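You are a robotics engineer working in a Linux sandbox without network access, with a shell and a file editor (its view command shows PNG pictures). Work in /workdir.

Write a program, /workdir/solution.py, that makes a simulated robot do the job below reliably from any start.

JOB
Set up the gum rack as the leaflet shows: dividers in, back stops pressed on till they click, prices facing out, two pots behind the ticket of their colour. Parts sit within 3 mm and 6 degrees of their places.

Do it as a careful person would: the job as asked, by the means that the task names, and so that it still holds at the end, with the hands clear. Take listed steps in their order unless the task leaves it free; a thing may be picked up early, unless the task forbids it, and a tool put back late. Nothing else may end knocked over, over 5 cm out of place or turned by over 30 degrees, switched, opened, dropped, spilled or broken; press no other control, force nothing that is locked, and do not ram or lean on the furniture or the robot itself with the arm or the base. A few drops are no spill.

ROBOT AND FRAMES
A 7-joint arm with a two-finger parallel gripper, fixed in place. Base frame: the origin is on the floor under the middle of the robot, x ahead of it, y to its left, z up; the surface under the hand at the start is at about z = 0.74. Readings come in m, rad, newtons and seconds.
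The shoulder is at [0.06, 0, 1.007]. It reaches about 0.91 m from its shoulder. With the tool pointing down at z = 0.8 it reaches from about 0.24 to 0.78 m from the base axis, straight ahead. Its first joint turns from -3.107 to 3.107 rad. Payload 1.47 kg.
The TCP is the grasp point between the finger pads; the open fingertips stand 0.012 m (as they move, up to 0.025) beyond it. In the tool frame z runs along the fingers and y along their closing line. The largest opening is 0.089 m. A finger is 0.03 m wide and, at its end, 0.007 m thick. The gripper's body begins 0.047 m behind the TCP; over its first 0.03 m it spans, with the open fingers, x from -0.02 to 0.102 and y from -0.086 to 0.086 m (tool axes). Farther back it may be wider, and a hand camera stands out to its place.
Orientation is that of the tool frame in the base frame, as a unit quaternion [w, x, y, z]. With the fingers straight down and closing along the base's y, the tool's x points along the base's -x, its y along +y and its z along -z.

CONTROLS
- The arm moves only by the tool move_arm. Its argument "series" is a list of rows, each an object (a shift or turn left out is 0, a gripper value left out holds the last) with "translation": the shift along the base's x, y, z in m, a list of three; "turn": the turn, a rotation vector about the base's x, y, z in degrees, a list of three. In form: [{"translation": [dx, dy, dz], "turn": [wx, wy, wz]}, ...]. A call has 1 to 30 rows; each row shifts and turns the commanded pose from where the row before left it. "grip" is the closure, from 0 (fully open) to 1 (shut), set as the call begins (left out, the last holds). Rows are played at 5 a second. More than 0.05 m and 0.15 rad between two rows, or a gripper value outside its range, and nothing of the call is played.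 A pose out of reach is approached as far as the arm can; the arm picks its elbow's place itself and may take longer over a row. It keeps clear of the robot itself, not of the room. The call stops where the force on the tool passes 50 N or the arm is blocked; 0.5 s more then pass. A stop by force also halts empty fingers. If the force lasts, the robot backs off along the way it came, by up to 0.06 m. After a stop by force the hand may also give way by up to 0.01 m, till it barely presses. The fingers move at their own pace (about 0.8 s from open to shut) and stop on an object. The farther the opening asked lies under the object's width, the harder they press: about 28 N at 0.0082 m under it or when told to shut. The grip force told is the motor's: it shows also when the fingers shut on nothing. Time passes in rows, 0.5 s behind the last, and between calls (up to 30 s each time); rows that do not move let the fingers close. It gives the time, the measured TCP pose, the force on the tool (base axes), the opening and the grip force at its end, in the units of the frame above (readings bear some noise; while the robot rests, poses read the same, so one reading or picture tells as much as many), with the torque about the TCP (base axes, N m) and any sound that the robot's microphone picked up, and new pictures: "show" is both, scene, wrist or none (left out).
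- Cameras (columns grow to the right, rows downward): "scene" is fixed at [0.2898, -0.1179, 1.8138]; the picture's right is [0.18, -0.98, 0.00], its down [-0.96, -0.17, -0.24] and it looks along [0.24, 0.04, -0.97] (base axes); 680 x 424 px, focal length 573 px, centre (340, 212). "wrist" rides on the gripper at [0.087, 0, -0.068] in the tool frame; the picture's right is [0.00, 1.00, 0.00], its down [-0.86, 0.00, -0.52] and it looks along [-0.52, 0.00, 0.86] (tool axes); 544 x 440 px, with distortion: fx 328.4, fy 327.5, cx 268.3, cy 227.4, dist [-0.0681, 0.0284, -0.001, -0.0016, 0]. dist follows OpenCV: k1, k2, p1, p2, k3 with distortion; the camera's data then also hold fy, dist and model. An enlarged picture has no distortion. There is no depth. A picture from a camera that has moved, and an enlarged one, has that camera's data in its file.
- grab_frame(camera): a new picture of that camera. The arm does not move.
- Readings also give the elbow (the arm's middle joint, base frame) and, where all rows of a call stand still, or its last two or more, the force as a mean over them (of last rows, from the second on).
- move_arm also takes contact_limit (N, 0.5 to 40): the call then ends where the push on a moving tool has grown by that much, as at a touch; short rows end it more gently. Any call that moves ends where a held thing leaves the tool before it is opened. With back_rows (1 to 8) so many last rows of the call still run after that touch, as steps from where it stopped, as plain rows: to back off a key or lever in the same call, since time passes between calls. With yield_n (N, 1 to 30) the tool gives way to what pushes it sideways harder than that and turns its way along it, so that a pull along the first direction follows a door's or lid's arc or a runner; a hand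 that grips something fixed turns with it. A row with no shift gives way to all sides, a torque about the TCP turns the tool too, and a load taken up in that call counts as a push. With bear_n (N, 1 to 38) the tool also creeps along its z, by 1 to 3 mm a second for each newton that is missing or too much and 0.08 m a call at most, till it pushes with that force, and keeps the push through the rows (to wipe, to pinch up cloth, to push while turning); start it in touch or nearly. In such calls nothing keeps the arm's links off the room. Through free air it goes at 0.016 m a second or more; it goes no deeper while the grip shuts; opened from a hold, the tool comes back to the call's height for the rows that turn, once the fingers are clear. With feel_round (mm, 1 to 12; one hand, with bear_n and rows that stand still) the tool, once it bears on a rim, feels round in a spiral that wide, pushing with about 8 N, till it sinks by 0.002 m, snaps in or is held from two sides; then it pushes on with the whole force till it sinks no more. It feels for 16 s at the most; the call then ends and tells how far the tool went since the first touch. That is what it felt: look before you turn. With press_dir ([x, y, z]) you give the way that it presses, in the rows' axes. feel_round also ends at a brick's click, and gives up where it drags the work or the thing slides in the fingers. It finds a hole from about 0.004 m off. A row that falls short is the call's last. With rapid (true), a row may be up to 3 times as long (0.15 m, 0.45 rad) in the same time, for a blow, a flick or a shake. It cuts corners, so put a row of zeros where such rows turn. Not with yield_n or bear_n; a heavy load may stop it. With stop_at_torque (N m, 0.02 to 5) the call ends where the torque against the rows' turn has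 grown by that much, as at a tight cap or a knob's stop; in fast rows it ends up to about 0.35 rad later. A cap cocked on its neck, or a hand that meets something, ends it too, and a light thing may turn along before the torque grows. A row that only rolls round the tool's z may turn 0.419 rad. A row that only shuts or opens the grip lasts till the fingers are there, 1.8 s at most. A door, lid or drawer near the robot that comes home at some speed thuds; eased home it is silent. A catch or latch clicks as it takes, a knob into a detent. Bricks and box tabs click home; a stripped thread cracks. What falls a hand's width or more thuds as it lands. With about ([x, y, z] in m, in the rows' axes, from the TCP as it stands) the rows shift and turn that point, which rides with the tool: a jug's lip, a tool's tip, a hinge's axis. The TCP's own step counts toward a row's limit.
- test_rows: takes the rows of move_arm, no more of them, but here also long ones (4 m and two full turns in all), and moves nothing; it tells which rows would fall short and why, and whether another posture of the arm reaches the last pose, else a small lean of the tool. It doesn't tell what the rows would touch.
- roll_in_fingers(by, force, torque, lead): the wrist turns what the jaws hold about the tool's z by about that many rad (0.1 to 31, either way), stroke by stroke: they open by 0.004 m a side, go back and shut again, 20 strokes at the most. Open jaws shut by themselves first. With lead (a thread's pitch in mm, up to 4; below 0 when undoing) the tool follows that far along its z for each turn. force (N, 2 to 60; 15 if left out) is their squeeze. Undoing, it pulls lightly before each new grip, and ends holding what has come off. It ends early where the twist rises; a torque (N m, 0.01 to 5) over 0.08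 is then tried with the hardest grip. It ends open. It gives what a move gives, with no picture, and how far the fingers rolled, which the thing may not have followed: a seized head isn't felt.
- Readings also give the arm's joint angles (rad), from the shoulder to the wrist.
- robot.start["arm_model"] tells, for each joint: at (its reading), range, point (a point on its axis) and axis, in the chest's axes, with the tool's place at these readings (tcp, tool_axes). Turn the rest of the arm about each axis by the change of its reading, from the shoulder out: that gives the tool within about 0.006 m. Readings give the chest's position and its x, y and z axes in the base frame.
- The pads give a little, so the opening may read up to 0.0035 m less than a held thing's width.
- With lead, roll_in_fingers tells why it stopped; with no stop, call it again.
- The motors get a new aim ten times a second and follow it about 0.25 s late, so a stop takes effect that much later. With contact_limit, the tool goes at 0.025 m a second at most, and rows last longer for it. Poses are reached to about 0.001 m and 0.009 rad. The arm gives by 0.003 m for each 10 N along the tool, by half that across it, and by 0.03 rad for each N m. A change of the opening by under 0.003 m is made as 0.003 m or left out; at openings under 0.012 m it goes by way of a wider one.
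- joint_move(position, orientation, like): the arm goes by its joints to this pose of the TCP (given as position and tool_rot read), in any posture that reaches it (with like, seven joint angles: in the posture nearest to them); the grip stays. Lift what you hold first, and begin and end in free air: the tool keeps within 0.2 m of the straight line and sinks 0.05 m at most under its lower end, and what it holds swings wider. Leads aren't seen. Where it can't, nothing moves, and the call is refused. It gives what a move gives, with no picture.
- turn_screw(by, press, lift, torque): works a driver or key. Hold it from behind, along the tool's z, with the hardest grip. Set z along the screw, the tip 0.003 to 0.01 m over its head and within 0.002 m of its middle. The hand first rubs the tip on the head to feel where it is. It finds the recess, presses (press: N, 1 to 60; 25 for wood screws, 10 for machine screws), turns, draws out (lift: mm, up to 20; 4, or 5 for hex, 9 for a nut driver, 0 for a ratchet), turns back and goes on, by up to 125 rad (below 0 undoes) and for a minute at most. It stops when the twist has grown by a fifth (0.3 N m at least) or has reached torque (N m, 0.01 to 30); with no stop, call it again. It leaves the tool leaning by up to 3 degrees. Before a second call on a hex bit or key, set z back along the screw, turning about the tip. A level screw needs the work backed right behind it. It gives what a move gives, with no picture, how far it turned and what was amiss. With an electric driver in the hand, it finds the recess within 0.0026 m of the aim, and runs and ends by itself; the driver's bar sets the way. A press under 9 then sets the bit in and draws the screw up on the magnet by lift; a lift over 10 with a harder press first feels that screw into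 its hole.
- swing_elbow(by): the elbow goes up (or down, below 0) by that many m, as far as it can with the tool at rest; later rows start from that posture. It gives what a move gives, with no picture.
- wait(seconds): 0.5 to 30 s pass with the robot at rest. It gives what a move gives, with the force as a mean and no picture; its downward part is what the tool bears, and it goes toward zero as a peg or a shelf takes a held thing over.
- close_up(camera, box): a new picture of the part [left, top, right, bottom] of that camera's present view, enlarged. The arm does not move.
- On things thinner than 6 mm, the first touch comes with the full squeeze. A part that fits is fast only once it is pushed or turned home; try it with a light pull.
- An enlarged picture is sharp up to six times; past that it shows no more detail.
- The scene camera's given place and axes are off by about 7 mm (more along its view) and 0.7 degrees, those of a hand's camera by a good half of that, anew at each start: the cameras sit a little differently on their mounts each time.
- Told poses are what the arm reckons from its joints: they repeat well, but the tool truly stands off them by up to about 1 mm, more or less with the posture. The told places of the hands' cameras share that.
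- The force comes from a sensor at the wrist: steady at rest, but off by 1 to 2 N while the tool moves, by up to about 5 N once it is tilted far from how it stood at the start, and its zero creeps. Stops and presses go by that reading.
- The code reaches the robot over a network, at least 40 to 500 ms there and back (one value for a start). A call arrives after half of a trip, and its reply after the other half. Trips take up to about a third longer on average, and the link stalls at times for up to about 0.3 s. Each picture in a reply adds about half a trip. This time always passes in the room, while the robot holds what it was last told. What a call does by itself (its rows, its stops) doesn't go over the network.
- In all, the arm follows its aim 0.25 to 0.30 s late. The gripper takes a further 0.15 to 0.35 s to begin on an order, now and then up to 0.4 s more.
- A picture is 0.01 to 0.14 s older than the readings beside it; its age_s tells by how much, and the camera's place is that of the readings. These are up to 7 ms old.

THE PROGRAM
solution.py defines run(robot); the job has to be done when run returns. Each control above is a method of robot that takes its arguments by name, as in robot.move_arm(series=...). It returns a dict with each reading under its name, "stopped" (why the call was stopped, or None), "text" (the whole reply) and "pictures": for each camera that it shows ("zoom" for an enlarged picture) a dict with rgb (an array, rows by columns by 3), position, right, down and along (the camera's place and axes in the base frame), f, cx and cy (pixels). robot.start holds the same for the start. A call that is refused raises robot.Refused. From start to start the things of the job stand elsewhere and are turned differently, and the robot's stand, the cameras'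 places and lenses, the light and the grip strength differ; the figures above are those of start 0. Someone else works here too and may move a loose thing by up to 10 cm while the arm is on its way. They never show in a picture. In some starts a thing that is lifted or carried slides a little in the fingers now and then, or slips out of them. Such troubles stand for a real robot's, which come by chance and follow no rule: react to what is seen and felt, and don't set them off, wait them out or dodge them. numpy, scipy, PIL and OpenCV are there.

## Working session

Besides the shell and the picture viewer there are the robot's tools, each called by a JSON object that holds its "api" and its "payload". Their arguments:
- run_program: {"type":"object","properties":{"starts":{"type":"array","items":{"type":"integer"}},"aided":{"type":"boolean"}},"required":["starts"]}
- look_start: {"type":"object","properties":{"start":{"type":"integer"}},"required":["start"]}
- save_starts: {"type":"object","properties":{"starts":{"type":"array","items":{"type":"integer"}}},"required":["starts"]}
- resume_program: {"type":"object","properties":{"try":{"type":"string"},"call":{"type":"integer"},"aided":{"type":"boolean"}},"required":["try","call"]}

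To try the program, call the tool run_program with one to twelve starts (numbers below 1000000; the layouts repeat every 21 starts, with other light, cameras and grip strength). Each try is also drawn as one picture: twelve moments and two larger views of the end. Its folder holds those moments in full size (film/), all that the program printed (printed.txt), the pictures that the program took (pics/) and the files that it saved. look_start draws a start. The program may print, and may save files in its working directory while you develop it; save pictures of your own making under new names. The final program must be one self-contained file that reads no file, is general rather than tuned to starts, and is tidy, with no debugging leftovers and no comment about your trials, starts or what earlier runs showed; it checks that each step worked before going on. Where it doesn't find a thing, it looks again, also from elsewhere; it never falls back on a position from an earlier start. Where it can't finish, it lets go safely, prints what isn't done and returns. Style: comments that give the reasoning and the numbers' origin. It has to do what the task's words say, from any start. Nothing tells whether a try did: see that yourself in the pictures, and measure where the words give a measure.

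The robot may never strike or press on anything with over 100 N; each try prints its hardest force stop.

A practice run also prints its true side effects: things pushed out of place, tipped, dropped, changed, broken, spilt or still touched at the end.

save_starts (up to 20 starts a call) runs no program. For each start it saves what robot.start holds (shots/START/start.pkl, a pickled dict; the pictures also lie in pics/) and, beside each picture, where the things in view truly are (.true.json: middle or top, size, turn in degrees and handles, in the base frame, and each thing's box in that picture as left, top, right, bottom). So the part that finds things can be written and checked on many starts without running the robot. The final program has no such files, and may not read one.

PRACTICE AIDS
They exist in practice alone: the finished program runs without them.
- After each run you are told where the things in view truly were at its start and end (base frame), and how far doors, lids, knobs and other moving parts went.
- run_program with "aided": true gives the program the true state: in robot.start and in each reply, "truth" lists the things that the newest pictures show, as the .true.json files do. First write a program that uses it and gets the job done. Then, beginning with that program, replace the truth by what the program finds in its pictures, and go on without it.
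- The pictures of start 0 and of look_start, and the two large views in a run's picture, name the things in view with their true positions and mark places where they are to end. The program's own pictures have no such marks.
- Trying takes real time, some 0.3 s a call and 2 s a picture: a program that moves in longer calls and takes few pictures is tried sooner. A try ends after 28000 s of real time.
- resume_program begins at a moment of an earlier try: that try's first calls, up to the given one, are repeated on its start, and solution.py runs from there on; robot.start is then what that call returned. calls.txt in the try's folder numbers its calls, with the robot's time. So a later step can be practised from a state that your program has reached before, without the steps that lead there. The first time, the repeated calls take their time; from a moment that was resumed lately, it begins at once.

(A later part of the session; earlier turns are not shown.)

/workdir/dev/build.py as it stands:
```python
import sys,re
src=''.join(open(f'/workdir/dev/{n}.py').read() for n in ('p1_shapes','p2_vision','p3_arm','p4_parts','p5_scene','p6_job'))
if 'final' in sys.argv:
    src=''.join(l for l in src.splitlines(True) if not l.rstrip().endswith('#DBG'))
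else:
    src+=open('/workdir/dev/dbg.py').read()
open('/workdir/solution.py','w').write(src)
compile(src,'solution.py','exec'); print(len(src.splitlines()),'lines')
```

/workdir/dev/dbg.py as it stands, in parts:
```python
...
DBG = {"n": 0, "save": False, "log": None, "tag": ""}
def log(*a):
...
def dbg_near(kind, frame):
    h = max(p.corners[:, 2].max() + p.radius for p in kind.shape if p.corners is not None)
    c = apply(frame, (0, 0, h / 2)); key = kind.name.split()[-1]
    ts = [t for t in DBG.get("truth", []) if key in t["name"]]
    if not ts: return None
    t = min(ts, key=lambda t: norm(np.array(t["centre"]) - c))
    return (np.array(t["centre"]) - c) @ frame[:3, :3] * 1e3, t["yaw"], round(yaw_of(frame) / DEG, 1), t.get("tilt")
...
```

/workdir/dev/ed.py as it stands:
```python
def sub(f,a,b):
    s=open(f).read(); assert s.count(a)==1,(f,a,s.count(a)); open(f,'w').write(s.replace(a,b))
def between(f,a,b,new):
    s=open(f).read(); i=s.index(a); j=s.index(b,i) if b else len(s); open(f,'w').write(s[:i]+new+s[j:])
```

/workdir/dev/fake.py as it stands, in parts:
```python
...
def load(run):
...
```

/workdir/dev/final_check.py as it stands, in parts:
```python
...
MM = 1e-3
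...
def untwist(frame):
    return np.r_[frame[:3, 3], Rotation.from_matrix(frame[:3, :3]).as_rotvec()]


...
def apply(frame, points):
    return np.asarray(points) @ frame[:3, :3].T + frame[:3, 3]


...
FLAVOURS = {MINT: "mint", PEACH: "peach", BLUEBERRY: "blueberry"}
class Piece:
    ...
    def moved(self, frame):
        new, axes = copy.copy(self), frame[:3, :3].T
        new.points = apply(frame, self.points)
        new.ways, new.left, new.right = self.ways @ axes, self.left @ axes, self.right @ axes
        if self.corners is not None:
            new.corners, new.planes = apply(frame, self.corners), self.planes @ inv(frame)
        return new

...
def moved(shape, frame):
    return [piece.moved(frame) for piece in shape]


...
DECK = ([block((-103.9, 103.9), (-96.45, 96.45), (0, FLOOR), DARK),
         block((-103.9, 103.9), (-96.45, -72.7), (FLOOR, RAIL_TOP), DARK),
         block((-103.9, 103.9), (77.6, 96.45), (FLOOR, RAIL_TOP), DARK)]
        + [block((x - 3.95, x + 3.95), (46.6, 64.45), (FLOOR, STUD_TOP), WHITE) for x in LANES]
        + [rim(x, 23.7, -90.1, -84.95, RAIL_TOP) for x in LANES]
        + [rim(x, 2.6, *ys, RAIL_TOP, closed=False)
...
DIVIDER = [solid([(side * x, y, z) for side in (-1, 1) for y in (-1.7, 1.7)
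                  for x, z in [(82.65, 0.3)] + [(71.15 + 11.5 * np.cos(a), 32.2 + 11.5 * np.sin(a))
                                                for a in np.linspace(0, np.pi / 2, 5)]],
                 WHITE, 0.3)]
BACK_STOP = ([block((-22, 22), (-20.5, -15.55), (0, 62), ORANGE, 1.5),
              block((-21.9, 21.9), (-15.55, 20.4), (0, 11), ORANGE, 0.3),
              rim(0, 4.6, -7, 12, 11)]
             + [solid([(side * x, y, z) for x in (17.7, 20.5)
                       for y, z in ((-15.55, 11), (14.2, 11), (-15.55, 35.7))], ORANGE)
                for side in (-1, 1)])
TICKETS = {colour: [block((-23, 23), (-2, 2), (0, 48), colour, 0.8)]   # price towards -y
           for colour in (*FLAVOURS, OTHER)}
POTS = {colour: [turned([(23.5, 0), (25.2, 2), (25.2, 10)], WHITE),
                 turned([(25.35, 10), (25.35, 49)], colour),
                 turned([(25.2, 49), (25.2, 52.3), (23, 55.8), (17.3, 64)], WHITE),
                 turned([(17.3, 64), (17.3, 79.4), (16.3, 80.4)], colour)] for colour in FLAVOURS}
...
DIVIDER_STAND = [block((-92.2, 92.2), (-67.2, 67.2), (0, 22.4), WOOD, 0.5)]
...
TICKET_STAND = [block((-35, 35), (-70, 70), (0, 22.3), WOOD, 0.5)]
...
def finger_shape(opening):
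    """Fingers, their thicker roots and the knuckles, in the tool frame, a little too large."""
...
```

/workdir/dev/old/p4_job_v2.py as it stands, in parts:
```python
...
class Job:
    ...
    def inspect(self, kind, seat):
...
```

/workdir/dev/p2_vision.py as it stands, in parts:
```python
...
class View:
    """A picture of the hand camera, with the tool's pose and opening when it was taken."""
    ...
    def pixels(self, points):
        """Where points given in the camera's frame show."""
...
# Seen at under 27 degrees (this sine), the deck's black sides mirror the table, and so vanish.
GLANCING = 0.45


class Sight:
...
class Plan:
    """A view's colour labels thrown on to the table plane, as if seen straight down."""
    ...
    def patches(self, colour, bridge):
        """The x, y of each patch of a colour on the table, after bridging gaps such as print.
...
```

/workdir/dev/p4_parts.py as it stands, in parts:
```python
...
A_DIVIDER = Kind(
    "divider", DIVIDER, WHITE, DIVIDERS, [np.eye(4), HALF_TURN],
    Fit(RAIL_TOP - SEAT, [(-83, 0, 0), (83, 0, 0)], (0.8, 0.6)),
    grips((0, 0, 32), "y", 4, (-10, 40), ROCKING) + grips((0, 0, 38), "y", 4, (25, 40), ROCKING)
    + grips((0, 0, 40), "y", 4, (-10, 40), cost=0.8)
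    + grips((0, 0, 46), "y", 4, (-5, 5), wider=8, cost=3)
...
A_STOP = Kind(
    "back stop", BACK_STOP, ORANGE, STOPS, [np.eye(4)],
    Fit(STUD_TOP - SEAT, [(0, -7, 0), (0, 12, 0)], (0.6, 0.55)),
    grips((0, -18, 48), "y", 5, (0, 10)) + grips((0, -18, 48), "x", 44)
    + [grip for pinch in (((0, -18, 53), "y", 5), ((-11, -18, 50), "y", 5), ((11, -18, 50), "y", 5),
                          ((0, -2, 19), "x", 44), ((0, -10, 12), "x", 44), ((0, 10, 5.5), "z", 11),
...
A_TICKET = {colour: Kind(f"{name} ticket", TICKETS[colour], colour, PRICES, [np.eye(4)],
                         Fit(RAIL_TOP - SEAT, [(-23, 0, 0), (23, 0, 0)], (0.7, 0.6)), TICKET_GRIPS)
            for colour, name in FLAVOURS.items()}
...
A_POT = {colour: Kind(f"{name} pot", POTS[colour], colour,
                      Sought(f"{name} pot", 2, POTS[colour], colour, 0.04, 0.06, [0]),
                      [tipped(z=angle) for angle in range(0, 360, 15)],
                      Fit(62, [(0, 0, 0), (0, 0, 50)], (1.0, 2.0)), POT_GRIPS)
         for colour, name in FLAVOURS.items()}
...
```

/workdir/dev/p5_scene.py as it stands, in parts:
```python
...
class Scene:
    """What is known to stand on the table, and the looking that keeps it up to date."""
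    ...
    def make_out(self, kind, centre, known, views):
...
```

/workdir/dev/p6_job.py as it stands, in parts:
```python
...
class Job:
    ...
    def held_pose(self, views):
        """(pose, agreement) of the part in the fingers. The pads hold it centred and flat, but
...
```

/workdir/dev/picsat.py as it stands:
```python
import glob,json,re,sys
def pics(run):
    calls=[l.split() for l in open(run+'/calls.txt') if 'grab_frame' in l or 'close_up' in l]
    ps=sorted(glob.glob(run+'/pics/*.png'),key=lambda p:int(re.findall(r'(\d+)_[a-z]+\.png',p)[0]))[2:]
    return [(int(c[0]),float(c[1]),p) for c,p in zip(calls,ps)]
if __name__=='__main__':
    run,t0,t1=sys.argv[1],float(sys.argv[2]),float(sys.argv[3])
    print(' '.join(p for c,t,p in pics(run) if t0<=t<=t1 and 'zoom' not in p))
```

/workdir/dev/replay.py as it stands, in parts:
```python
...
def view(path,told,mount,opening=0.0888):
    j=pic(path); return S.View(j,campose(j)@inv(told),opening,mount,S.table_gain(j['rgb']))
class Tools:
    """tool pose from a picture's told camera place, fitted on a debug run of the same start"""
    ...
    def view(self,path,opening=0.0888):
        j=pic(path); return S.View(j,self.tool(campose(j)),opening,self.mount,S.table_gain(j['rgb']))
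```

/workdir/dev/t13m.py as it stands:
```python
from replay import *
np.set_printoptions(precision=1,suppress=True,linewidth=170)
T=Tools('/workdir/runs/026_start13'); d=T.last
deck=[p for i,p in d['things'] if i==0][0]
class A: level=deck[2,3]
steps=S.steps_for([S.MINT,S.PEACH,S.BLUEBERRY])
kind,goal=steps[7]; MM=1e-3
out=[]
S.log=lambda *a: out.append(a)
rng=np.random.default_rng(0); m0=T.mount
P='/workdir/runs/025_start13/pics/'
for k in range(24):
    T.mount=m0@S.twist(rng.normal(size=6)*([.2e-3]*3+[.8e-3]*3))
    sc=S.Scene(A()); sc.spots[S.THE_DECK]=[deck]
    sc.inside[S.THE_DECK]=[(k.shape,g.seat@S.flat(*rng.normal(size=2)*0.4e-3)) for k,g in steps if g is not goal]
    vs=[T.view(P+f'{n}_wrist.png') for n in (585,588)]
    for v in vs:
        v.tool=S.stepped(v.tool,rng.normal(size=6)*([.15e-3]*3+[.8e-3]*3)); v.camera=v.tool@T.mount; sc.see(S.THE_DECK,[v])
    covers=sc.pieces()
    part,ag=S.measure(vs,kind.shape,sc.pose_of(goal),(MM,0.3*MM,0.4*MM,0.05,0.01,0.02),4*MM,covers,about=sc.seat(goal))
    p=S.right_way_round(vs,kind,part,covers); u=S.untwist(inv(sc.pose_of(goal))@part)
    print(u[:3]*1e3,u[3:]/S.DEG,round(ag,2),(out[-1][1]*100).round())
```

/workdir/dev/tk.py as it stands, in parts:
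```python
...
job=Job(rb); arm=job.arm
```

View /tmp/m.png

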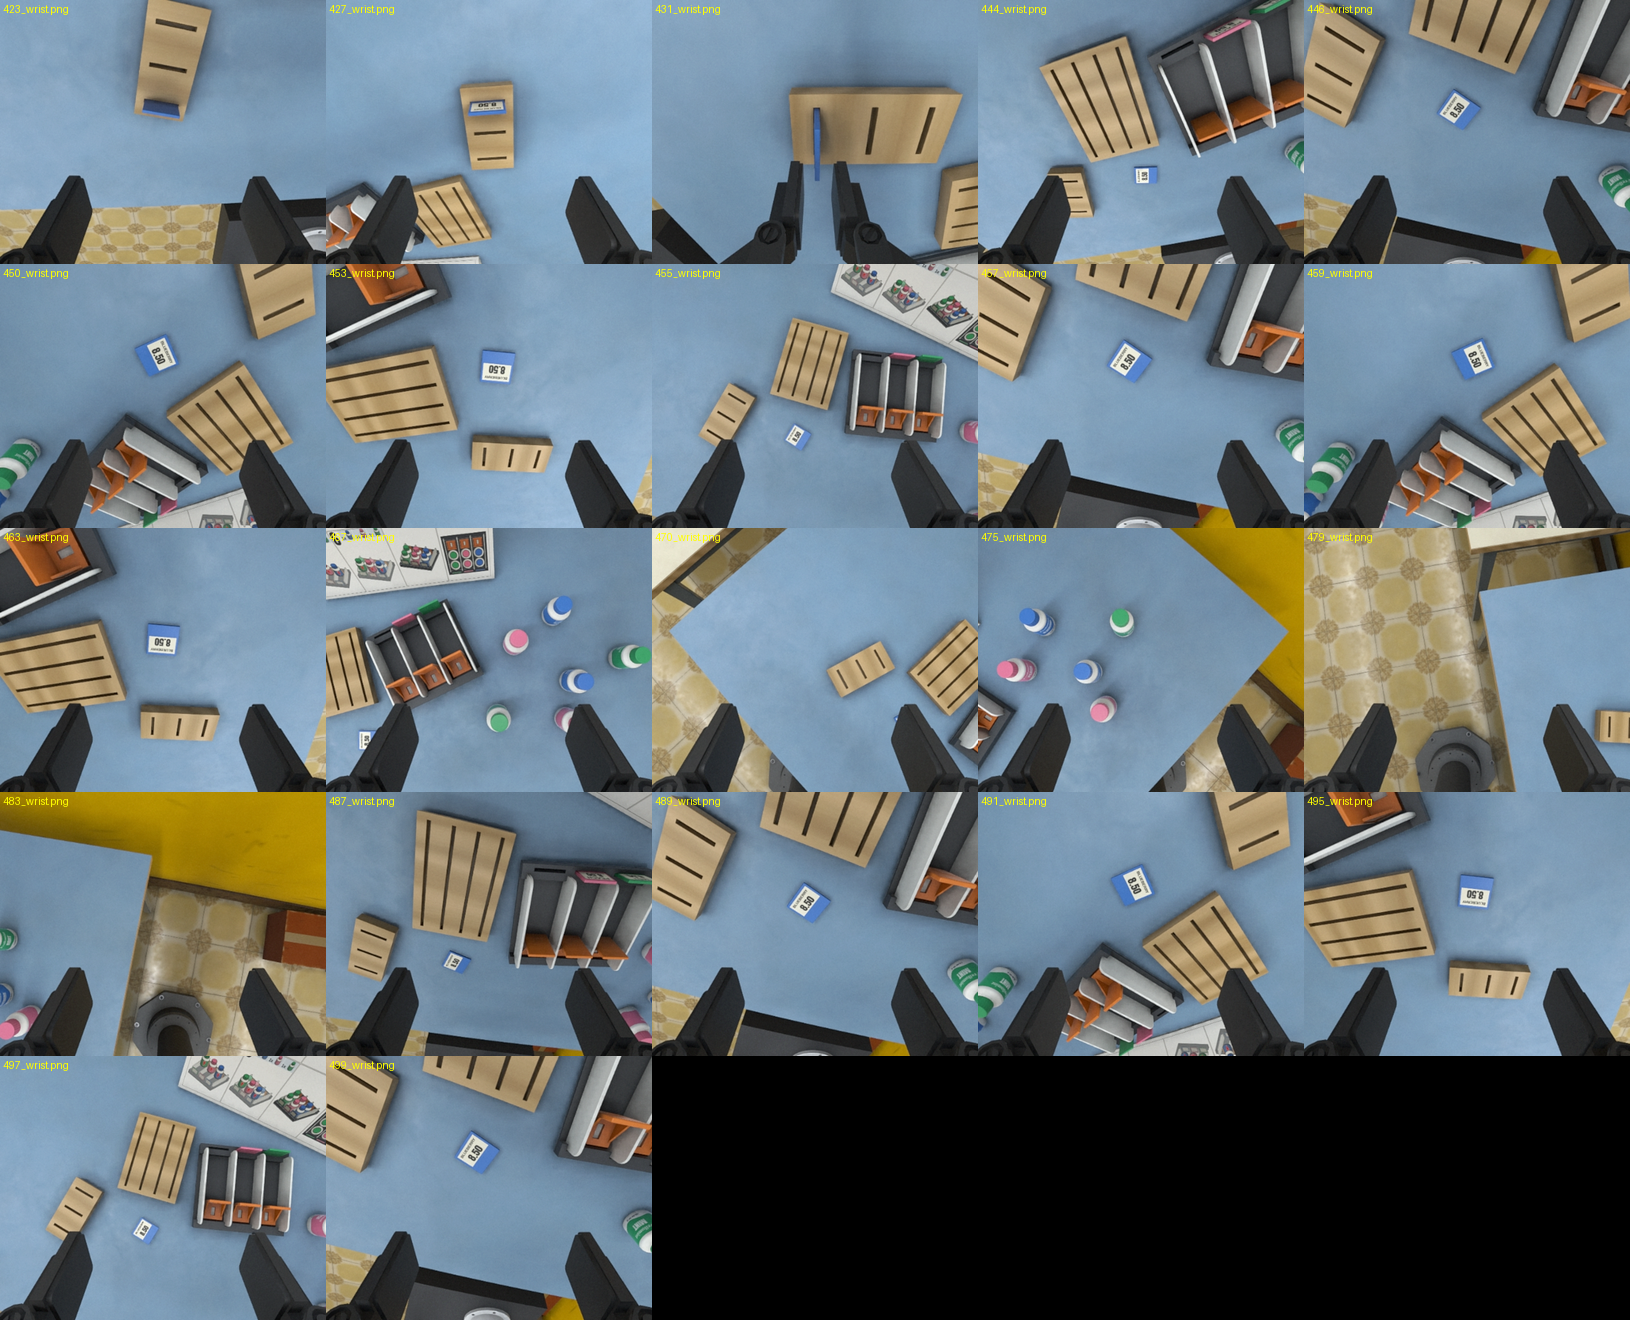

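```bash
cd /workdir/dev; export OMP_NUM_THREADS=1 OPENBLAS_NUM_THREADS=1; cat > t12.py <<'E'
from replay import *
np.set_printoptions(precision=1,suppress=True,linewidth=170)
T=Tools('/workdir/runs/026_start12'); d=T.last
deck=[p for i,p in d['things'] if i==0][0]
class A: level=deck[2,3]
kind=S.A_TICKET[S.BLUEBERRY]; MM=1e-3
sc=S.Scene(A()); sc.spots[S.THE_DECK]=[deck]
P='/workdir/runs/025_start12/pics/'
v=T.view(P+'444_wrist.png')
plan=S.Plan(v,A.level+0.015); pt=plan.patches(kind.colour,28*MM); print(np.array(pt)*1e3)
vs=[T.view(P+f'{n}_wrist.png') for n in (446,450,453)]
S.DBG['save']=False
p=sc.make_out(kind,np.r_[pt[0],plan.level],[],vs); S.log(p)
cols=np.array([(255,0,255),(90,120,150),(0,0,0),(255,255,255),(200,160,90),(255,120,0),(0,200,0),(255,100,150),(0,0,255),(80,80,80)],np.uint8)
W=[]
for v in vs:
    c=v.pixels(S.apply(inv(v.camera),np.r_[pt[0],A.level])).astype(int)
    sl=np.s_[c[1]-60:c[1]+60,c[0]-60:c[0]+60]
    W.append(np.vstack([v.rgb[sl].astype(np.uint8),cols[v.labels[sl]]]))
Image.fromarray(np.hstack(W)).resize((1080,720),0).save('/tmp/m.png')
E
python3 t12.py | cut -c1-120 | head -70
```

```text
tools rms 0.28770211739062007
[[515.7 164.6]]
  attitude <495.3 148.0 745.1|-102.3 12.2 -14.1> 0.93 0.75 731.66
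  attitude <479.9 176.5 738.9|-65.5 74.5 -89.5> 0.87 0.65 733.65
  attitude <479.9 176.5 738.9|-65.5 74.7 -89.4> 0.88 0.65 733.66
  attitude <497.1 146.5 745.9|-84.2 36.1 9.7> 0.72 0.52 731.97
  attitude <508.7 192.8 734.6|-18.2 -104.8 131.9> 0.91 0.74 731.68
  attitude <495.3 148.0 745.1|-102.3 12.1 -14.2> 0.90 0.74 731.65
  attitude <479.8 176.5 738.9|-65.5 74.6 -89.4> 0.87 0.64 733.66
  attitude <480.1 176.1 737.5|-59.6 66.8 -92.2> 0.83 0.66 732.77
  attitude <495.3 148.0 745.2|-102.4 11.9 -14.4> 0.88 0.74 731.57
  attitude <479.9 176.5 738.9|-65.5 74.6 -89.4> 0.79 0.65 733.67
  attitude <488.6 186.7 736.9|-25.5 98.4 -109.3> 0.64 0.27 732.75
  attitude <508.7 192.6 733.5|-9.9 -103.5 127.4> 0.74 0.68 729.95
  attitude <508.8 192.8 734.7|-18.7 -104.8 132.1> 0.89 0.74 731.55
  attitude <495.3 148.0 745.2|-102.3 12.1 -14.2> 0.89 0.73 731.65
  attitude <483.5 152.4 739.0|-85.9 41.5 -39.3> 0.65 0.27 734.60
  attitude <479.8 176.5 738.9|-65.5 74.6 -89.4> 0.87 0.64 733.67
  attitude <479.0 176.2 740.6|-68.1 76.2 -87.0> 0.85 0.65 735.23
  attitude <479.8 176.5 739.0|-65.6 74.6 -89.4> 0.83 0.65 733.70
  attitude <479.8 176.4 738.7|-64.6 73.6 -89.6> 0.80 0.63 733.54
  attitude <495.3 148.0 745.1|-102.3 12.1 -14.3> 0.88 0.74 731.61
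  attitude <508.8 192.8 734.7|-18.5 -104.8 132.0> 0.88 0.74 731.60
  attitude <495.3 148.0 745.1|-102.3 12.0 -14.3> 0.88 0.76 731.60
  attitude <479.0 176.2 740.6|-68.0 76.2 -87.0> 0.87 0.65 735.23
  attitude <500.1 149.0 752.9|-107.4 41.0 16.6> 0.56 0.62 720.44
  attitude <479.9 176.5 738.9|-65.5 74.6 -89.4> 0.85 0.65 733.67
  attitude <479.9 175.9 743.4|-74.8 86.0 -77.1> 0.77 0.64 729.99
  attitude <489.1 176.1 760.3|-89.3 110.1 -59.7> 0.65 0.48 727.24
  attitude <495.3 147.9 745.2|-102.3 12.1 -14.4> 0.87 0.74 731.60
  attitude <485.2 163.0 750.3|-100.1 69.8 -40.8> 0.53 0.30 726.17
  attitude <492.0 176.5 768.9|-90.0 119.3 -51.7> 0.67 0.42 731.51
  attitude <495.3 148.0 745.1|-102.3 12.2 -14.0> 0.87 0.74 731.69
  attitude <481.0 177.4 735.9|-55.7 69.5 -97.9> 0.64 0.58 731.15
  attitude <480.1 176.2 737.5|-59.3 67.0 -92.2> 0.78 0.64 732.83
  attitude <479.9 176.5 738.9|-65.5 74.6 -89.4> 0.85 0.64 733.67
  attitude <495.3 148.0 745.1|-102.3 12.2 -14.1> 0.89 0.74 731.66
  attitude <475.6 168.4 756.3|-19.1 90.6 -42.4> 0.60 0.49 737.54
  attitude <499.4 147.1 752.5|-72.1 51.9 21.4> 0.57 0.47 734.13
  attitude <479.8 176.5 738.9|-65.5 74.6 -89.4> 0.83 0.63 733.65
  attitude <479.9 176.5 738.9|-65.5 74.5 -89.4> 0.72 0.65 733.66
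  attitude <495.5 146.8 739.7|-87.9 27.5 -2.0> 0.63 0.67 729.94
  attitude <479.9 176.5 738.9|-65.5 74.6 -89.4> 0.74 0.65 733.66
  attitude <480.0 176.2 737.6|-59.7 67.4 -92.0> 0.80 0.67 732.94
  attitude <508.6 192.9 734.6|-17.9 -104.8 131.7> 0.67 0.74 731.74
  attitude <487.2 187.4 739.2|-11.8 99.4 -90.8> 0.55 0.28 728.07
  attitude <484.0 176.9 764.3|-113.7 69.2 -84.3> 0.52 0.33 732.26
  attitude <504.1 193.2 736.5|30.1 -102.0 120.1> 0.54 0.40 724.05
  attitude <508.7 192.8 734.6|-18.4 -104.8 132.0> 0.86 0.74 731.62
  attitude <479.9 176.5 739.0|-65.5 74.6 -89.4> 0.82 0.65 733.68
  attitude <495.2 148.0 745.2|-102.4 11.5 -15.3> 0.79 0.75 731.28
  attitude <495.1 146.7 744.6|-90.9 10.0 -21.5> 0.68 0.63 739.15
  settled <496.6 147.0 743.7|-89.1 14.7 -14.7> 0.63 0.63 741.72
  ways [0.97 0.42 0.56 0.64 0.54 0.49 0.49 0.49]
<496.6 147.0 741.6|-89.1 14.7 -14.7>
```

View /tmp/m.png

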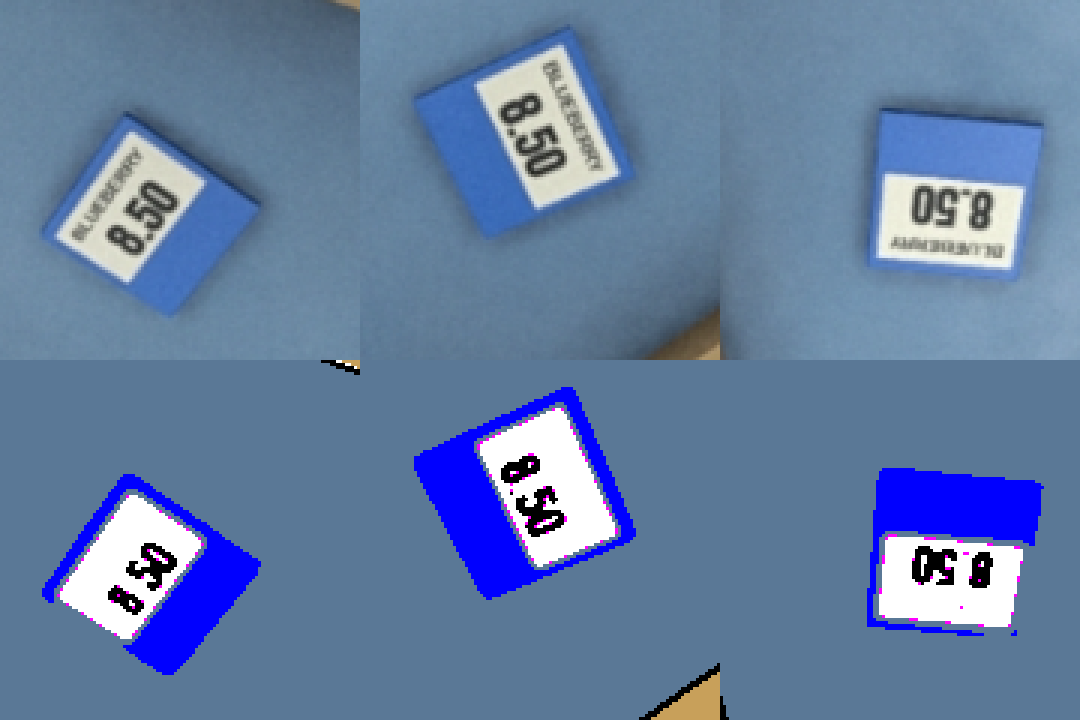

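```bash
cd /workdir/dev; cat tstray.py; echo ----; cat tk.py | head -40; ls ../runs/*/stray*.pkl | wc -l; ls ../runs/*/held*.pkl | wc -l; nproc; free -g | head -2; df -h /workdir | tail -1; grep -n "def match" -A40 p2_vision.py | grep -n "DBG"
```

```text
exec(open('/workdir/dev/tk.py').read())
import sys
KINDS={k.name:k for k in [A_DIVIDER,A_STOP,*A_TICKET.values(),*A_POT.values()]}
shapes = [DECK, DIVIDER, BACK_STOP, DIVIDER_STAND, TICKET_STAND, *TICKETS.values(), *POTS.values()]
verbose='-v' in sys.argv
if not verbose: log=lambda *a:None
for f in sys.argv[1:]:
    if f=='-v': continue
    d=pickle.load(open(f,'rb')); kind=KINDS[d['name']]
    views=[View(dict(p,rgb=cv2.imdecode(p['rgb'],1)),t,d['w'],d['mount'],g) for p,t,g in zip(d['pics'],d['tools'],d['gain'])]
    sc=job.scene; arm.level=d['level']; arm.leaflet=d['leaflet']; sc.things=lambda:[(shapes[i],p) for i,p in d['things']]
    alike = {ORANGE} if kind is A_STOP else {kind.colour, OTHER, *FLAVOURS}
    known=[p for p in sc.pieces() if p.colour in alike]+moved(LEAFLET,arm.leaflet)
    DBG['truth']=d['truth']; t=time.time()
    part=sc.make_out(kind,d['centre'],known,views)
    if part is None: print(f[-28:],kind.name,'NONE',d['centre'].round(3)); continue
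    r=dbg_near(kind,part)
    print(f[-28:],kind.name,'tilt %.1f low %.1f'%(tilt_of(part)/DEG,(heights(kind.shape,part)[0]-arm.level)*1e3),r and (r[0].round(1),r[1:]),'%.0fs'%(time.time()-t))
    DBG['save']=True; DBG['tag']='/workdir/dev/s_'; DBG['n']=sys.argv.index(f)-1
    _log=log; log=lambda *a:None
    measure(views,kind.shape,part,(1e-6,)*6,0.5*MM,sc.pieces()); DBG['save']=False; log=_log
----
import pickle,types,time,glob
exec(''.join(open(f'/workdir/dev/{n}.py').read() for n in ('p1_shapes','p2_vision','p3_arm','p4_parts','p5_scene','p6_job','dbg')))
np.set_printoptions(precision=2,suppress=True,linewidth=150)
rb=types.SimpleNamespace(start=pickle.load(open('/workdir/shots/3/start.pkl','rb')))
job=Job(rb); arm=job.arm
645
1568
2
               total        used        free      shared  buff/cache   available
Mem:               3           0           3           0           0           3
/dev/vda        252G   10G   72G  13% /
```

```bash
cd /workdir/dev; export OMP_NUM_THREADS=1 OPENBLAS_NUM_THREADS=1; python3 - <<'E'
from ed import *
import inspect; print(inspect.signature(sub))
E
grep -n "worth = \|likely = \|An edge with" p2_vision.py; cat > tcount.py <<'E'
import pickle,glob,collections,numpy as np
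c=collections.Counter(); keep=[]
for f in sorted(glob.glob('/workdir/runs/*/stray*.pkl')):
    try: d=pickle.load(open(f,'rb'))
    except Exception as e: continue
    if len(d['pics'])<2 or 'leaflet' not in d: continue
    key=d['name'].split()[-1]; fl=d['name'].split()[0] if key in('ticket','pot') else ''
    ts=[t for t in d['truth'] if key in t['name'] and fl in t['name'] and np.linalg.norm(np.array(t['centre'][:2])-d['centre'][:2])<0.05]
    c[d['name'],bool(ts)]+=1; keep.append((f,d['name'],bool(ts)))
print(c); pickle.dump(keep,open('/tmp/strays.pkl','wb'))
E
python3 tcount.py
```

```text
(f, a, b)
152:        # An edge with the piece's colour inside and another outside is the likelier one.
154:        likely = np.where(colours[:, None] == OTHER, 1, 0.25 + 0.75 * (own[:, :-10] & ~own[:, 10:]))
157:        worth = peaks * (slope * likely * np.exp(-0.5 * (steps / self.reach) ** 2))[:, 1:-1]
Counter({('divider', True): 281, ('peach ticket', True): 72, ('back stop', False): 69, ('mint ticket', True): 63, ('blueberry ticket', True): 46, ('back stop', True): 35, ('peach pot', True): 30, ('mint pot', True): 22, ('divider', False): 20, ('blueberry pot', True): 7})
```

```bash
cd /workdir/dev; export OMP_NUM_THREADS=1 OPENBLAS_NUM_THREADS=1; cp p2_vision.py /tmp/p2_orig.py; python3 - <<'E'
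from ed import *
sub('p2_vision.py',"        worth = peaks * (slope * likely * np.exp(-0.5 * (steps / self.reach) ** 2))[:, 1:-1]",
"        sharp = np.minimum(slope, np.where(np.isin(colours, CAPPED), CAP, np.inf)[:, None])\n        worth = peaks * (sharp * likely * np.exp(-0.5 * (steps / self.reach) ** 2))[:, 1:-1]")
sub('p2_vision.py',"GLANCING = 0.45\n","GLANCING = 0.45\nCAP, CAPPED = 99, list(FLAVOURS)\n")
E
python3 build.py; cat > t12b.py <<'E'
from replay import *
import picsat
np.set_printoptions(precision=1,suppress=True,linewidth=170)
T=Tools('/workdir/runs/026_start12'); d=T.last
deck=[p for i,p in d['things'] if i==0][0]
class A: level=deck[2,3]
kind=S.A_TICKET[S.BLUEBERRY]; MM=1e-3
sc=S.Scene(A()); sc.spots[S.THE_DECK]=[deck]
P='/workdir/runs/025_start12/pics/'
out=[]; S.log=lambda *a: out.append(a)
for cap in map(float,sys.argv[1:]):
  S.CAP=cap
  for ns in ((446,450,453),(457,459,463),(489,491,495)):
    vs=[T.view(P+f'{n}_wrist.png') for n in ns]; out.clear()
    p=sc.make_out(kind,np.r_[0.5157,0.1646,A.level+0.015],[],vs)
    at=[a for a in out if a[0]=='  attitude']; st=[a for a in out if a[0]=='  settled']
    print(cap,len(at),'best',round(max(a[3] for a in at),2),st and np.array(st[0][2:4])*100,None if p is None else (S.apply(p,(0,0,.024))*1e3,round(np.arctan2(p[1,2],p[0,2])/S.DEG,1)))
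E
(python3 t12b.py 99 1.5 > /tmp/a.txt & python3 t12b.py 1.0 0.6 > /tmp/b.txt; wait); cat /tmp/a.txt /tmp/b.txt
sed -e 's/^rng=/S.CAP=float(sys.argv[1]); rng=/; s/range(24)/range(16)/' t13m.py > t13n.py; for c in 1.5 1.0 0.6; do echo cap $c; python3 t13n.py $c | tail -16 | awk '{printf "%s|", $0} END {print ""}' | sed 's/\[[^]]*\] \[ *\([-0-9.]*\)[^]]*\] \([0-9.]*\) \[ *\([0-9]*\)\. *\([0-9]*\)[^]]*\]/\1,\2,\3-\4 /g'; done
```

```text
2411 lines
tools rms 0.28770211739062007
99.0 50 best 0.76 [67.5 71.8] (array([502.2, 170.3, 741.6]), np.float64(74.6))
99.0 50 best 0.8 [] None
99.0 50 best 0.72 [] None
1.5 50 best 0.85 [83.3 84.7] (array([502.1, 170.3, 741.6]), np.float64(74.4))
1.5 50 best 0.86 [] None
1.5 50 best 0.79 [] None
tools rms 0.28770211739062007
1.0 50 best 0.92 [84.4 91.9] (array([502.1, 170.2, 741.6]), np.float64(74.5))
1.0 50 best 0.86 [] None
1.0 50 best 0.92 [88.7 91.7] (array([502.2, 170.1, 741.6]), np.float64(74.3))
0.6 50 best 0.92 [93.  92.2] (array([501.9, 170.4, 741.6]), np.float64(74.5))
0.6 50 best 0.95 [93.8 95.4] (array([501.8, 170.4, 741.6]), np.float64(74.6))
0.6 50 best 0.9 [92.2 90.1] (array([502. , 170.3, 741.6]), np.float64(74.6))
cap 1.5
2.4,0.88,99-81 |1.4,0.91,92-78 |2.9,0.91,101-81 |2.7,0.89,100-82 |3.3,0.93,100-83 |2.2,0.9,98-81 |1.8,0.88,96-80 |3.2,0.92,101-82 |3.,0.74,99-80 |3.5,0.94,100-83 |2.2,0.62,98-80 |2.4,0.92,100-81 |3.5,0.95,100-83 |2.9,0.77,99-81 |3.6,0.95,99-83 |2.3,0.92,99-81 |
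cap 1.0
2.4,0.88,99-81 |1.4,0.9,92-78 |2.9,0.91,101-81 |2.7,0.9,101-82 |3.3,0.95,100-83 |2.1,0.92,98-81 |1.8,0.88,96-80 |3.2,0.92,101-82 |3.,0.72,99-80 |3.5,0.95,100-83 |2.2,0.62,98-80 |2.4,0.93,100-81 |3.5,0.96,100-83 |2.9,0.79,99-81 |3.6,0.95,99-83 |2.3,0.93,99-81 |
cap 0.6
2.3,0.86,99-81 |1.3,0.89,93-79 |2.9,0.92,101-81 |2.8,0.9,101-82 |3.3,0.97,100-83 |2.1,0.95,98-81 |1.8,0.9,96-80 |3.2,0.92,101-82 |3.,0.72,100-80 |3.6,0.97,99-83 |2.2,0.66,98-80 |2.4,0.93,100-82 |3.5,0.97,100-83 |2.9,0.8,99-81 |3.6,0.97,99-83 |2.3,0.94,99-81 |
```

```bash
cd /workdir/dev; export OMP_NUM_THREADS=1 OPENBLAS_NUM_THREADS=1; cat > theld2.py <<'E'
exec(open('/workdir/dev/tk.py').read())
import sys,collections
KINDS={k.name:k for k in [A_DIVIDER,A_STOP,*A_TICKET.values(),*A_POT.values()]}
shapes = [DECK, DIVIDER, BACK_STOP, DIVIDER_STAND, TICKET_STAND, *TICKETS.values(), *POTS.values()]
log=lambda *a:None
key=sys.argv[1]; caps=list(map(float,sys.argv[2:])); R=collections.defaultdict(list); names=[]
for f in sorted(glob.glob('/workdir/runs/*/held*.pkl'))[::-1]:
    try: d=pickle.load(open(f,'rb'))
    except Exception: continue
    if key not in d['name'] or 'pinch' not in d or 'things' not in d or not d['truth']: continue
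    kind=KINDS[d['name']]
    views=[View(dict(p,rgb=cv2.imdecode(p['rgb'],1)),d['tool'],d['w'],d['mount'],g,moved(kind.shape,d['anchor'])) for p,g in zip(d['pics'],d['gain'])]
    for v in views: v.in_hand=finger_shape(d['w'])
    job.kind=kind; arm.tool=d['tool']; job.grip=types.SimpleNamespace(pinch=d['pinch']); job.scene.things=lambda:[(shapes[i],p) for i,p in d['things']]
    DBG['truth']=d['truth']; row=[]
    for CAP in caps:
        job.anchor=d['anchor']; part,ag=job.held_pose(views); r=dbg_near(kind,part)
        row.append(None if r is None else np.r_[r[0],ag,untwist(inv(d['tool']@d['anchor'])@part)*1e3])
    if all(r is not None for r in row):
        names.append(f)
        for c,r in zip(caps,row): R[c].append(r)
    if len(names)>=260: break
base=np.array(R[caps[0]])
for c in caps:
    A=np.array(R[c]); ok=(np.abs(A[:,:3])<3).all(1); df=np.abs(A[:,4:]-base[:,4:])
    print(key,c,len(A),'bad',(~ok).sum(),'mean',A[ok,:3].mean(0),'std',A[ok,:3].std(0),'agree',np.percentile(A[:,3],(1,5,50)),'diff95',np.percentile(df,95,axis=0),'max',df.max(0))
    print('   worst',[(names[i][-24:],df[i,:3].max().round(1),A[i,:3].round(1).tolist(),base[i,:3].round(1).tolist()) for i in np.argsort(-df[:,:3].max(1))[:4] if df[i,:3].max()>0.5])
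E
(timeout 560 python3 theld2.py ticket 99 1.0 0.6 > /tmp/a.txt 2>&1 & timeout 560 python3 theld2.py pot 99 1.0 0.6 > /tmp/b.txt 2>&1; wait); cat /tmp/a.txt /tmp/b.txt
```

```text
ticket 99.0 236 bad 4 mean [0.09 0.14 0.45] std [0.62 0.51 1.  ] agree [0.78 0.83 0.96] diff95 [0. 0. 0. 0. 0. 0.] max [0. 0. 0. 0. 0. 0.]
   worst []
ticket 1.0 236 bad 5 mean [0.09 0.14 0.48] std [0.63 0.51 1.02] agree [0.79 0.84 0.96] diff95 [0.15 0.13 0.04 1.36 0.8  1.73] max [ 1.97  0.52  8.06 64.66 44.87  3.44]
   worst [('/014_start46/held019.pkl', np.float64(8.1), [0.1, -0.8, 8.8], [-0.1, -0.7, 0.9]), ('024_start133/held019.pkl', np.float64(3.1), [0.7, 0.5, 2.5], [-0.1, 0.6, -0.7]), ('/014_start43/held017.pkl', np.float64(2.2), [1.0, 0.3, 2.3], [-0.1, 0.4, 0.1]), ('024_start129/held019.pkl', np.float64(1.3), [-0.8, -0.4, 2.7], [-0.3, -0.4, 1.4])]
ticket 0.6 236 bad 7 mean [0.09 0.16 0.47] std [0.63 0.53 1.01] agree [0.78 0.85 0.96] diff95 [0.17 0.14 0.09 1.7  1.02 2.51] max [  4.59   6.92  14.   154.07 121.27   4.44]
   worst [('/026_start12/held017.pkl', np.float64(14.0), [-1.9, 0.3, 13.1], [0.5, 0.1, -1.1]), ('/014_start46/held019.pkl', np.float64(6.9), [-0.2, 2.8, 0.8], [-0.1, -0.7, 0.9]), ('/014_start48/held017.pkl', np.float64(5.9), [-1.7, 0.2, 8.3], [-1.0, 0.3, 2.0]), ('024_start129/held020.pkl', np.float64(2.4), [-0.8, -0.0, 6.3], [-0.8, -0.0, 8.6])]
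pot 99.0 260 bad 1 mean [0.08 0.08 0.75] std [0.91 0.53 0.64] agree [0.71 0.8  0.91] diff95 [0. 0. 0. 0. 0. 0.] max [0. 0. 0. 0. 0. 0.]
   worst []
pot 1.0 260 bad 1 mean [0.06 0.07 0.79] std [0.94 0.53 0.63] agree [0.71 0.81 0.9 ] diff95 [0.09 0.08 0.26 0.48 4.79 0.48] max [ 0.32  0.19  1.04  1.05 42.02  1.56]
   worst [('024_start134/held027.pkl', np.float64(1.0), [0.2, 0.5, 0.4], [-0.5, 0.3, -0.6]), ('/019_start84/held015.pkl', np.float64(0.9), [-0.1, 0.4, -0.2], [1.8, 0.4, 0.7]), ('/019_start86/held001.pkl', np.float64(0.8), [0.1, 0.0, -0.1], [1.7, -0.1, 0.6]), ('/019_start84/held016.pkl', np.float64(0.8), [2.8, 0.9, -0.7], [1.4, 0.8, -1.4])]
pot 0.6 260 bad 2 mean [0.04 0.07 0.81] std [0.95 0.52 0.64] agree [0.72 0.8  0.91] diff95 [0.12 0.11 0.35 0.65 5.75 0.69] max [  1.08   0.21   0.79   3.27  42.02 260.06]
   worst [('/019_start85/held015.pkl', np.float64(1.1), [3.8, -0.6, 0.8], [2.4, -1.3, 0.5]), ('/019_start86/held001.pkl', np.float64(0.8), [0.1, 0.0, -0.1], [1.7, -0.1, 0.6]), ('/019_start84/held016.pkl', np.float64(0.8), [2.8, 0.9, -0.7], [1.4, 0.8, -1.4]), ('024_start134/held027.pkl', np.float64(0.6), [-0.2, 0.3, 0.0], [-0.5, 0.3, -0.6])]
```

```bash
cd /workdir/dev; export OMP_NUM_THREADS=1 OPENBLAS_NUM_THREADS=1; cp /tmp/p2_orig.py p2_vision.py; sed -n '/^def measure/,/^# ---/p' p2_vision.py; grep -n "measure(" -A2 p5_scene.py p6_job.py | cut -c1-150; sed -n '/def is_seated/,/def fit_part/p' p6_job.py; sed -n '/def size_up/,/def make_out/p' p5_scene.py
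```

```text
def measure(views, shape, guess, spread, slack, covers=(), about=None, swell=0.0):
    """Refines a shape's pose and returns it with its agreement. `spread` tells how far it
    may shift and turn in the frame `about`, by default its own. All is in the base frame."""
    about = guess if about is None else about
    lowest = heights(shape, guess)[0]       # what it merely stands on cannot hide it
    covers = [piece for piece in bodies(covers) if piece.corners[:, 2].max() > lowest + 3 * MM]
    shape, sights = moved(shape, inv(about) @ guess), []
    for view in views:
        start = inv(view.camera) @ about
        sights.append(Sight(view, shape, lambda x, start=start: start @ twist(x),
                            moved(moved(view.in_hand, view.tool) + covers, inv(about))))
    x = fit(sights, spread, slack, swell)
    counts = np.array([len(sight.points) for sight in sights]) + 1e-9
    agreement = np.average([sight.agreement(x) for sight in sights], weights=counts)
    dbg_fit(sights, x, agreement)  #DBG
    return about @ twist(x) @ inv(about) @ guess, agreement


# ---------------------------------------------------------------- finding by colours
p5_scene.py:83:        return measure(views, shape, guess, spread, slack, moved(covers, guess))
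p5_scene.py-84-
p5_scene.py-85-    def survey(self, everywhere=False):
--
p5_scene.py:140:            part, agreement = measure([view], kind.shape, place @ slot,
p5_scene.py-141-                                      (MM, MM, FIXED, 0.04, FIXED, 0.01), 3 * MM,
p5_scene.py-142-                                      moved(stand.shape, place))
--
p5_scene.py:177:            part, agreement = measure(views, kind.shape, self.pose_of(goal), spread, 4 * MM,
p5_scene.py-178-                                      covers, about=self.seat(goal))
p5_scene.py-179-            log("CONFIRM", kind.name, untwist(inv(self.pose_of(goal)) @ part) * 1e3, agreement, any(shows_colour(view, kind, part) for
--
p5_scene.py:227:                part, agreement = measure(views, kind.shape, part, (5 * MM,) * 3 + (0.1,) * 3,
p5_scene.py-228-                                          slack, covers, about=pose(apply(part, middle)))
p5_scene.py-229-            log("  attitude", part, score, agreement, heights(kind.shape, part)[0] / MM)  #DBG
--
p5_scene.py:238:        level_part, level_agreement = measure(
p5_scene.py-239-            views, kind.shape, settled(kind.shape, part), (MM, MM, MM, FIXED, FIXED, 0.02), 2 * MM,
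p5_scene.py-240-            covers, about=pose(apply(part, middle)))
--
p6_job.py:296:        part, agreement = measure([arm.look()], kind.shape, pick.part, spread, 4 * MM,
p6_job.py-297-                                  self.scene.pieces(), about=hand(foot, heading_of(hover)))
p6_job.py-298-        log("  hover", part, untwist(inv(pick.part) @ part) * 1e3, agreement)  #DBG
--
p6_job.py:374:            return measure(views, kind.shape, guess, spread, slack, covers, about,
p6_job.py-375-                           swell=0.15 * MM * is_flat(kind))
p6_job.py-376-
    def is_seated(self, part, goal):
        """The job allows 3 mm and 6 degrees; 0.6 mm is left for the error of measuring."""
        marks = np.array(goal.fit.marks) * MM
        places = apply(self.scene.seat(goal), marks)
        miss = min(norm(apply(part @ twin, marks) - places, axis=1).max()
                   for twin in self.kind.twins)
        log("  seated?", miss * 1e3, tilt_of(part) / DEG)  #DBG
        return miss < 2.4 * MM and tilt_of(part) < 6 * DEG

    def advance(self, part):
        """Puts the part in, or else does what brings that nearer."""
        part = dbg_fake(self, part)  #DBG
        planner = Planner(self.scene, self.kind, part, self.goal, self.misses)
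        pick, target = planner.straight_in(part)[1], self.goal
        if pick is None:
            if push := planner.way_up(part):
                return self.shove(part, *push)
            pick, target = planner.by_way_of_rest()
        # After three attempts in vain, a fallen part is shifted for a fresh start.
        if pick is None or self.last is not None and len(self.misses) % 4 == 3:
            if push := planner.way_out(self.shoves):
                return self.shove(part, *push)
        if pick is None:
            raise Trouble(f"there is no way to move the {self.kind.name}")
        if target.is_wall():
            self.scene.visit(target.holder)
        self.take(pick)
        dbg_drop(self, self.goal)  #DBG
        self.put(target)

    def fit_part(self, kind, goal, check=False):
    def size_up(self, kind, centre, known):
        """The pose of a part near `centre`, from three sides; None if it is something else."""
        arm, views = self.arm, []
        for angle in arm.azimuth(centre) + np.array([0, 120, -120]) * DEG:
            with contextlib.suppress(Trouble):
                views.append(arm.view(centre, 0.27, [(np.cos(angle), np.sin(angle), 0)]))
        dbg_stray(self, kind, centre, known, views)  #DBG
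        return self.make_out(kind, centre, known, views) if len(views) > 1 else None

    def make_out(self, kind, centre, known, views):
```

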